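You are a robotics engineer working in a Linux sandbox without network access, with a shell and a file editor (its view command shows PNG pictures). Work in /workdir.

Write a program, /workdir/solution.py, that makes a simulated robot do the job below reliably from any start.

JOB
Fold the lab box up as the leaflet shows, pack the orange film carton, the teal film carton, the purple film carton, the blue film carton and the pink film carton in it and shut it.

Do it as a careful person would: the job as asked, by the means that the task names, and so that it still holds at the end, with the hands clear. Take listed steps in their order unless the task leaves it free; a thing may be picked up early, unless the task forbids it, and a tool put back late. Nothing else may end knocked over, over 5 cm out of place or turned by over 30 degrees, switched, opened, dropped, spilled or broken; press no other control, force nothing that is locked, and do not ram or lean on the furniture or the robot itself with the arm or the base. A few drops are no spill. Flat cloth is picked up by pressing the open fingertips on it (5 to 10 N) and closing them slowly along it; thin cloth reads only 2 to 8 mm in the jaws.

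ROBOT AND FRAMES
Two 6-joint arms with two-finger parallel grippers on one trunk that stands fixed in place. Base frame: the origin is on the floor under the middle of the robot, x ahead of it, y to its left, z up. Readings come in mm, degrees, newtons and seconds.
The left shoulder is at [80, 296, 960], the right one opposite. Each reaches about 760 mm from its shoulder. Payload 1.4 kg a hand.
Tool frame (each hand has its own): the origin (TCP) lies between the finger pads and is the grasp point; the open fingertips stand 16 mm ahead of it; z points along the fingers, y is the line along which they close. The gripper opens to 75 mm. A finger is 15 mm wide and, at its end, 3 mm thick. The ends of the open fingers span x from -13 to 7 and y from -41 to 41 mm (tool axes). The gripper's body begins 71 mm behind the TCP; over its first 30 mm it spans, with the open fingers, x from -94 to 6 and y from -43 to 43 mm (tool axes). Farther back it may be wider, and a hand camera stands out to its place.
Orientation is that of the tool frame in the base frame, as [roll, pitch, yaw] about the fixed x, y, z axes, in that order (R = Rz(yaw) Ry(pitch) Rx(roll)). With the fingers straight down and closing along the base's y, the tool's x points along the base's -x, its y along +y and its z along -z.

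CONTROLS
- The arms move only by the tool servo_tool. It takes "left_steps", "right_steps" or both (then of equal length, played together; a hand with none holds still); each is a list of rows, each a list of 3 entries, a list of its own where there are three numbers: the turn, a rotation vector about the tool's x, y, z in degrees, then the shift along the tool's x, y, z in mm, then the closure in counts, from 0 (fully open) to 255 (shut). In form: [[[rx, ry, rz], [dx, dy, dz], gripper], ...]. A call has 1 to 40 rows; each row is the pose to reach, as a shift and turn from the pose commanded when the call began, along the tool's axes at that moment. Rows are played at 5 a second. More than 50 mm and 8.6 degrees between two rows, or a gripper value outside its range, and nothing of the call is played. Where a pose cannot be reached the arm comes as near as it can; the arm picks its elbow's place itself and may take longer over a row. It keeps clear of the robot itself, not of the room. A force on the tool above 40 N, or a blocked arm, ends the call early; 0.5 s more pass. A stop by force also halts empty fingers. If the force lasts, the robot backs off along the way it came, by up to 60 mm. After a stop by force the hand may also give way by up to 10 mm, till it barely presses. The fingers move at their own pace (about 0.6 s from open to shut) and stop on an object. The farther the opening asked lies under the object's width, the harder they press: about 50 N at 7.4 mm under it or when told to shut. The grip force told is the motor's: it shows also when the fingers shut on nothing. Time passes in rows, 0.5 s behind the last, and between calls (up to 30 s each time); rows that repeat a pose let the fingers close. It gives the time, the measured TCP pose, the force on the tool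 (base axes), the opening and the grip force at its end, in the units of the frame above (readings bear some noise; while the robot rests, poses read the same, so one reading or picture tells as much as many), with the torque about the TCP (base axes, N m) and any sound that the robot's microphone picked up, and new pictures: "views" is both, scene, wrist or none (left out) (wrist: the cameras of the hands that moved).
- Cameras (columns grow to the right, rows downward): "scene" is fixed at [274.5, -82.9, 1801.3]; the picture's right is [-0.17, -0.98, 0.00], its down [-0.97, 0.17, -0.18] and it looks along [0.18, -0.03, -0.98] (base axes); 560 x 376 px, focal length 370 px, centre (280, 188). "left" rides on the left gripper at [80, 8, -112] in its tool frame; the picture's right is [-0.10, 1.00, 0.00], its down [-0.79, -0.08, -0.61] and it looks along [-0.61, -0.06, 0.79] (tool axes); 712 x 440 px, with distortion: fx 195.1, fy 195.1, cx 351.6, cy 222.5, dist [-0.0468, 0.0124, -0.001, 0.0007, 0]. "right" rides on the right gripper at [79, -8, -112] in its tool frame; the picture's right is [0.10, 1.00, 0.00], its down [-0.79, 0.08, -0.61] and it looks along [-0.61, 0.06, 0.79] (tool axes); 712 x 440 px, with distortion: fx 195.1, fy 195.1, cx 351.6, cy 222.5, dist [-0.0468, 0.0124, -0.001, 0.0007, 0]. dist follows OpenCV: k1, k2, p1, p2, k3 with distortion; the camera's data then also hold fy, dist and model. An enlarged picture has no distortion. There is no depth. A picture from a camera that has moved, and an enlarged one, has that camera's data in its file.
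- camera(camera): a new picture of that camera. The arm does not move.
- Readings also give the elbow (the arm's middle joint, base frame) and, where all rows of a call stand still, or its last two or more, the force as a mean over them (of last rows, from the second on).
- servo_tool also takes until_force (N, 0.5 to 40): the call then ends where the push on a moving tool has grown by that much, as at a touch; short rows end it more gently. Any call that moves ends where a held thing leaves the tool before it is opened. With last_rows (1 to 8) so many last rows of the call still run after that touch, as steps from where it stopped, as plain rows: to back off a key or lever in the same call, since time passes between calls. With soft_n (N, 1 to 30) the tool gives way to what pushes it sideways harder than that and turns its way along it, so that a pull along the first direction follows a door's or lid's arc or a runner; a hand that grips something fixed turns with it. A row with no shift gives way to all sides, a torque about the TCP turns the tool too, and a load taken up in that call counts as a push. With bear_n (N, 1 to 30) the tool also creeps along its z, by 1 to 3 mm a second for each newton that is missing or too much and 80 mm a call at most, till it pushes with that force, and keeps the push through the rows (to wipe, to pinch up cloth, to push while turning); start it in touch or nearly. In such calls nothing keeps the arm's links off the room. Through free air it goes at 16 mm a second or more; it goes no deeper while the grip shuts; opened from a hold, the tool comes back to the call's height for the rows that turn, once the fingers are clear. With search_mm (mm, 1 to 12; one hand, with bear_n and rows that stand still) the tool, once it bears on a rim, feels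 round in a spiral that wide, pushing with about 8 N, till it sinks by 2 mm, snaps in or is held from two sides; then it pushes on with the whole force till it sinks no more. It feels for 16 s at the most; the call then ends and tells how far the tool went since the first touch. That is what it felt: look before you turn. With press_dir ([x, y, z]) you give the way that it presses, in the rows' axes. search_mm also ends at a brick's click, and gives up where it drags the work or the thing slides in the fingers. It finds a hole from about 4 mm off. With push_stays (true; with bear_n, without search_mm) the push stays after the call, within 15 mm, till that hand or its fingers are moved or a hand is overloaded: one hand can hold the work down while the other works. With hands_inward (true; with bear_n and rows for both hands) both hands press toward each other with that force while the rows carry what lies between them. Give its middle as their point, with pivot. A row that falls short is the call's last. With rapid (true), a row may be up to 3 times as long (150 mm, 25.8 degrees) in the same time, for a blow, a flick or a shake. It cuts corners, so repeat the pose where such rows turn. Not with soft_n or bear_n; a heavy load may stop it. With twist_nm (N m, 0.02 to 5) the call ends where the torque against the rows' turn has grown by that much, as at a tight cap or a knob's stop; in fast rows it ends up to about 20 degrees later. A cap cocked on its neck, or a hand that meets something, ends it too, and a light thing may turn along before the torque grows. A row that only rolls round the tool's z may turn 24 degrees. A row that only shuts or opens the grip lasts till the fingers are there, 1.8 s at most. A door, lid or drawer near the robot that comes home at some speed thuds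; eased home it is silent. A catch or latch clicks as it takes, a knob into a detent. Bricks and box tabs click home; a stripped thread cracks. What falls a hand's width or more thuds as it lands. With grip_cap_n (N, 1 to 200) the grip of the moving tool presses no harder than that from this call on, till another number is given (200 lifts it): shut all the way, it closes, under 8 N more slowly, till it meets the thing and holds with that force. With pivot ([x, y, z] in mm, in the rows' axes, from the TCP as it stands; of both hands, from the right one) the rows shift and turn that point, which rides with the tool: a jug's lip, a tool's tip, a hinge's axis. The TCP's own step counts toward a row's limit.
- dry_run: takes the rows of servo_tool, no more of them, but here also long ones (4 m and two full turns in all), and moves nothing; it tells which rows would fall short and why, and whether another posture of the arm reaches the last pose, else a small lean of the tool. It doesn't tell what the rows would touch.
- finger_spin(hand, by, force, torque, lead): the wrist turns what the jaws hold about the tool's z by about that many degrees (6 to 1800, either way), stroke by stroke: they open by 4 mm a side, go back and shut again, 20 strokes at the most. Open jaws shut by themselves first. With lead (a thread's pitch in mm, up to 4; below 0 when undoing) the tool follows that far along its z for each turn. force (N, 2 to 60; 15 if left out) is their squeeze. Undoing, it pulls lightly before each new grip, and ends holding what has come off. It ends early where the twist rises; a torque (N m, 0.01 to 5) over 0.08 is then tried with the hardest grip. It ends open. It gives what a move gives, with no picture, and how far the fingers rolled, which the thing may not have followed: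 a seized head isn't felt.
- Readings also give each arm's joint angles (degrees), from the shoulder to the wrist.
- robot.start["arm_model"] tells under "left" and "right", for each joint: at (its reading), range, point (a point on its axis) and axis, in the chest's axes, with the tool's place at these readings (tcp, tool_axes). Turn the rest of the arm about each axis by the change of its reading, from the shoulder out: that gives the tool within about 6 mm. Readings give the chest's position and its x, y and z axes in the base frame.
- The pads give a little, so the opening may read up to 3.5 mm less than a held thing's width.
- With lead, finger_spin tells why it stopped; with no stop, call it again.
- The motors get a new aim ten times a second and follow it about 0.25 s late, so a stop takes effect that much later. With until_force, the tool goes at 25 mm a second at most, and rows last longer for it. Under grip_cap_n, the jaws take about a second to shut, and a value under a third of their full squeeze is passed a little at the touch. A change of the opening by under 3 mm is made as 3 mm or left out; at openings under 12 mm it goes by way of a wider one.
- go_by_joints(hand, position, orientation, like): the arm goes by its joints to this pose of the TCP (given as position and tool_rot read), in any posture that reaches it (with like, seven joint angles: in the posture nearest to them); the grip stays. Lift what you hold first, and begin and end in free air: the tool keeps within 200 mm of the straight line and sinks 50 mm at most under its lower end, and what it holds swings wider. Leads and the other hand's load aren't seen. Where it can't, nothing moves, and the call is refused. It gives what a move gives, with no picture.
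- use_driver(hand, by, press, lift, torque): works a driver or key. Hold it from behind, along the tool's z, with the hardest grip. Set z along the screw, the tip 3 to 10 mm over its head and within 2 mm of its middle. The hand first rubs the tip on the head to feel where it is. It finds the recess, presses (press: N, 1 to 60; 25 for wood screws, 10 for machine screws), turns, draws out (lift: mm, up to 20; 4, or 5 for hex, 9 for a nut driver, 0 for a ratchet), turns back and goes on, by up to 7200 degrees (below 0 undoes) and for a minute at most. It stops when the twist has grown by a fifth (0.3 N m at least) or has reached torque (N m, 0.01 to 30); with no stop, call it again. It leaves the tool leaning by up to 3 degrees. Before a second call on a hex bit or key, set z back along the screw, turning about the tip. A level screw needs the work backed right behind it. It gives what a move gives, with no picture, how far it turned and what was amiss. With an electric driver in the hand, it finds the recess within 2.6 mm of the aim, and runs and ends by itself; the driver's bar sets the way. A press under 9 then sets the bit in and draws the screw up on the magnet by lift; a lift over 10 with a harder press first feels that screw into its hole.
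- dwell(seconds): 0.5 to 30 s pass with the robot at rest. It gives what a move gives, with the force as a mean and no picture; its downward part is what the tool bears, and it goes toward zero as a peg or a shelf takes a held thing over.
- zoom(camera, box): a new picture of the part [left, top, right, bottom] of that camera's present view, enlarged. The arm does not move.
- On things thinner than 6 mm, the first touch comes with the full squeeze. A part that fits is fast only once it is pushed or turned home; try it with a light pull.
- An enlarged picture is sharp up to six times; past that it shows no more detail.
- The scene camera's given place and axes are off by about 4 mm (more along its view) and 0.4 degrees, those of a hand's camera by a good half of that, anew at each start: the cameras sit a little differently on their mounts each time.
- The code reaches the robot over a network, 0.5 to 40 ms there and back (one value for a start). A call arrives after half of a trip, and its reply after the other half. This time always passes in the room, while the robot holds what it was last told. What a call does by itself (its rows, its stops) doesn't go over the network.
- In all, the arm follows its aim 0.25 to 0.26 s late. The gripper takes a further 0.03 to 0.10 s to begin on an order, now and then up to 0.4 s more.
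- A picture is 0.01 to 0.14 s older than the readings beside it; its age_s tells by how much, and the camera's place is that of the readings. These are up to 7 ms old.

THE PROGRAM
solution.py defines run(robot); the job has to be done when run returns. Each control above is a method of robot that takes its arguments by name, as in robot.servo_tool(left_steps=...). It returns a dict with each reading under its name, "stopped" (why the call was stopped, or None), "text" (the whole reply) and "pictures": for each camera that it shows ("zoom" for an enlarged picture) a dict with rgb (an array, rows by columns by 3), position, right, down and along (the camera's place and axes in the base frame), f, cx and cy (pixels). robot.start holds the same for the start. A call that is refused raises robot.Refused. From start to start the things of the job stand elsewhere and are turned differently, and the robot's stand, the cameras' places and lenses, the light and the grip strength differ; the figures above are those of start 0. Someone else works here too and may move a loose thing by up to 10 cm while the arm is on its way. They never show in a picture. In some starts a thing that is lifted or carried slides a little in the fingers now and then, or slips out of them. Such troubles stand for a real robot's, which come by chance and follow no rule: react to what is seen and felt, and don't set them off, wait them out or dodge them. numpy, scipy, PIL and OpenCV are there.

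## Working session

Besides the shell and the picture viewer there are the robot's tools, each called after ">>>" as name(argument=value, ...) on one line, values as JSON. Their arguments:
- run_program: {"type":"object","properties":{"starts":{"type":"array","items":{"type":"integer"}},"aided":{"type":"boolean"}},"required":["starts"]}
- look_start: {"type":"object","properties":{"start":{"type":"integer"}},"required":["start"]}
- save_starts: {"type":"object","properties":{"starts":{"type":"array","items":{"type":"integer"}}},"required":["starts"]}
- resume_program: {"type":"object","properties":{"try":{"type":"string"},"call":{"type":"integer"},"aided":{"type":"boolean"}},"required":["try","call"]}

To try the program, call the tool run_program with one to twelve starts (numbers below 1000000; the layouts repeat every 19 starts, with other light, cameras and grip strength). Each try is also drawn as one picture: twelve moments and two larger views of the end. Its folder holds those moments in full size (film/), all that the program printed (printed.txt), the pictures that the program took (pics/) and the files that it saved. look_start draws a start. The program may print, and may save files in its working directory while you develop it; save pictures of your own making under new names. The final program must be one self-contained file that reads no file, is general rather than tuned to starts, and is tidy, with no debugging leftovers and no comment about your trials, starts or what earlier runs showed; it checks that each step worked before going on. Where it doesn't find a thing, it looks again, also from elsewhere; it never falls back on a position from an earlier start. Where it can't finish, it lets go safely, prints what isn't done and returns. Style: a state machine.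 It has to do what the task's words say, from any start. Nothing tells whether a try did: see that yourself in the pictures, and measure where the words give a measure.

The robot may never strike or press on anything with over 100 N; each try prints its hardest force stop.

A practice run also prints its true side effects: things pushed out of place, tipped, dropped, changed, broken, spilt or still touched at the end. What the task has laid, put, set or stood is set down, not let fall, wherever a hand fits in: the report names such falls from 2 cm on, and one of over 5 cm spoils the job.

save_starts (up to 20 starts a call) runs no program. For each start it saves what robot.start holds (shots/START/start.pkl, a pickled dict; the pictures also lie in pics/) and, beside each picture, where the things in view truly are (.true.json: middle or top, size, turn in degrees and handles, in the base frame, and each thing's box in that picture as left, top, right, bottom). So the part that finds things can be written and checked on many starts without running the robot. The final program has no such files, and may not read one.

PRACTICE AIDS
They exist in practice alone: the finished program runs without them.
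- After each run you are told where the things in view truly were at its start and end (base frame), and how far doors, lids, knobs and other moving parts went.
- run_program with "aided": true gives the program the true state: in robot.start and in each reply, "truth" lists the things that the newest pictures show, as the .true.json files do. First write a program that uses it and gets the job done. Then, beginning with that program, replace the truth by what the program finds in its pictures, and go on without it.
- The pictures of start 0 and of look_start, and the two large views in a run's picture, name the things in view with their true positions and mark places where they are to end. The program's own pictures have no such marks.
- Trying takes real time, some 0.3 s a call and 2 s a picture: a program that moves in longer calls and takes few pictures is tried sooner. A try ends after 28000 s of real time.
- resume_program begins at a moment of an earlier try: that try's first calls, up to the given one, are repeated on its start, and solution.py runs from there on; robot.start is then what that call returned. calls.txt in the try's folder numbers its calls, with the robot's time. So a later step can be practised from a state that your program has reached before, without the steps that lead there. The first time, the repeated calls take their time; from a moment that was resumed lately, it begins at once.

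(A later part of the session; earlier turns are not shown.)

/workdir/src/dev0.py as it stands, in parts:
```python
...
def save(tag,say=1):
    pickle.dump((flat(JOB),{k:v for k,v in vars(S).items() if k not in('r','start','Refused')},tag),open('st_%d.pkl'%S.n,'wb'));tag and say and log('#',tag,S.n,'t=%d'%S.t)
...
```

```bash
cd /workdir && for x in "156_start306 150 176" "155_start296 205 226" "155_start291 66 84" "155_start298 108 126" "156_start302 905 925"; do set -- $x; echo "== $1"; sed -n "$2,$3p" runs/$1/calls.txt | awk '{printf "%s:%s:%s ", $1,$2,substr($4,1,3)}'; echo; done; python3 - <<'E'
import glob,os
import numpy as np
from PIL import Image, ImageDraw
d='runs/156_start306'
num=lambda p:int(os.path.basename(p).split('_')[0])
ps=[p for p in sorted(glob.glob(d+'/pics/*.png'),key=num) if 170<=num(p)<=330]
print([os.path.basename(p) for p in ps])
t=[]
for p in ps[:16]:
    im=Image.open(p).convert('RGB')
    a=np.asarray(im).astype(float); a=np.clip(255*(a/np.percentile(a,99))**0.75,0,255).astype('uint8')
    im=Image.fromarray(a).resize((427,264))
    ImageDraw.Draw(im).text((3,3),os.path.basename(p),fill=(255,0,0))
    t.append(np.asarray(im))
while len(t)%4:t.append(t[0]*0)
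Image.fromarray(np.vstack([np.hstack(t[i:i+4]) for i in range(0,len(t),4)])).save('view/sl3.png')
E
```

```text
== 156_start306
150:237.8:cam 151:241.3:ser 152:242.1:go_ 153:242.1:cam 154:243.8:ser 155:246.9:ser 156:248.0:ser 157:250.3:ser 158:252.3:ser 159:252.3:cam 160:258.3:ser 161:259.0:go_ 162:259.0:cam 163:260.4:ser 164:261.1:ser 165:261.9:ser 166:264.8:ser 167:266.9:ser 168:268.2:ser 169:273.4:ser 170:274.1:go_ 171:275.4:ser 172:276.5:ser 173:277.2:go_ 174:280.2:ser 175:280.9:go_ 176:280.9:cam 
== 155_start296
205:296.6:ser 206:297.3:ser 207:298.0:ser 208:300.8:ser 209:302.1:ser 210:304.7:ser 211:306.6:ser 212:306.6:cam 213:309.6:ser 214:311.7:ser 215:313.0:ser 216:317.0:ser 217:317.7:go_ 218:319.0:ser 219:320.1:ser 220:320.8:go_ 221:323.9:ser 222:324.6:go_ 223:324.6:cam 224:327.2:ser 225:327.9:go_ 226:327.9:cam 
== 155_start291
66:84.2:go_ 67:95.7:ser 68:96.4:go_ 69:96.5:cam 70:98.1:ser 71:100.8:ser 72:102.3:ser 73:104.7:ser 74:107.3:ser 75:109.5:ser 76:110.8:ser 77:115.8:ser 78:116.5:go_ 79:117.8:ser 80:119.0:ser 81:119.7:go_ 82:122.6:ser 83:123.4:go_ 84:123.4:cam 
== 155_start298
108:160.3:go_ 109:160.3:cam 110:161.6:ser 111:162.3:ser 112:163.1:ser 113:166.2:ser 114:168.1:ser 115:170.3:ser 116:172.5:ser 117:174.7:ser 118:176.0:ser 119:177.1:ser 120:177.8:go_ 121:179.2:ser 122:181.9:ser 123:182.6:go_ 124:185.6:ser 125:186.3:go_ 126:186.3:cam 
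== 156_start302
905:2037.9:ser 906:2039.2:ser 907:2040.8:ser 908:2041.7:ser 909:2041.7:cam 910:2046.8:ser 911:2047.5:go_ 912:2050.8:ser 913:2051.5:go_ 914:2051.5:cam 915:2053.1:ser 916:2055.1:ser 917:2058.8:ser 918:2059.5:go_ 919:2062.2:ser 920:2070.8:ser 921:2074.1:ser 922:2076.8:ser 923:2078.7:ser 924:2079.4:go_ 925:2079.4:cam 
['177_left.png', '180_left.png', '187_left.png', '190_left.png', '206_left.png', '209_left.png', '212_left.png', '218_right.png', '221_right.png', '224_right.png', '228_right.png', '236_right.png', '240_right.png', '248_right.png', '251_right.png', '262_left.png', '268_left.png', '276_left.png', '281_left.png', '288_left.png', '302_left.png', '317_left.png', '330_left.png']
```

View /workdir/view/sl3.png

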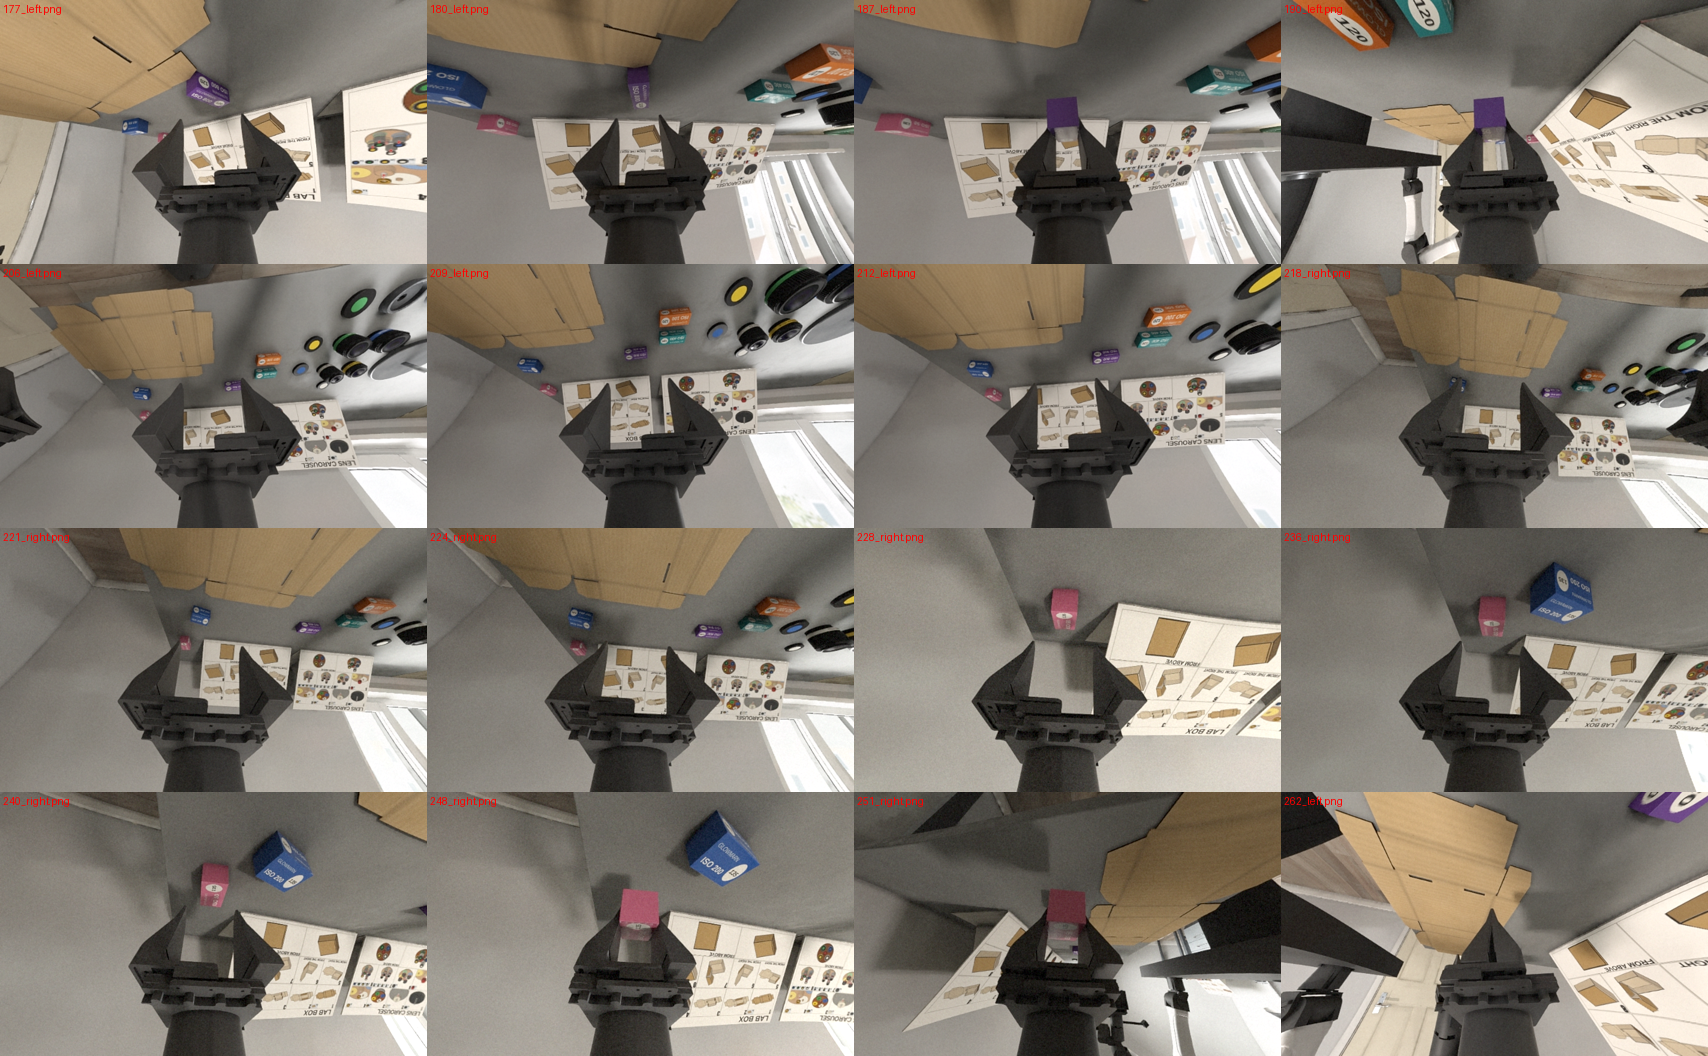

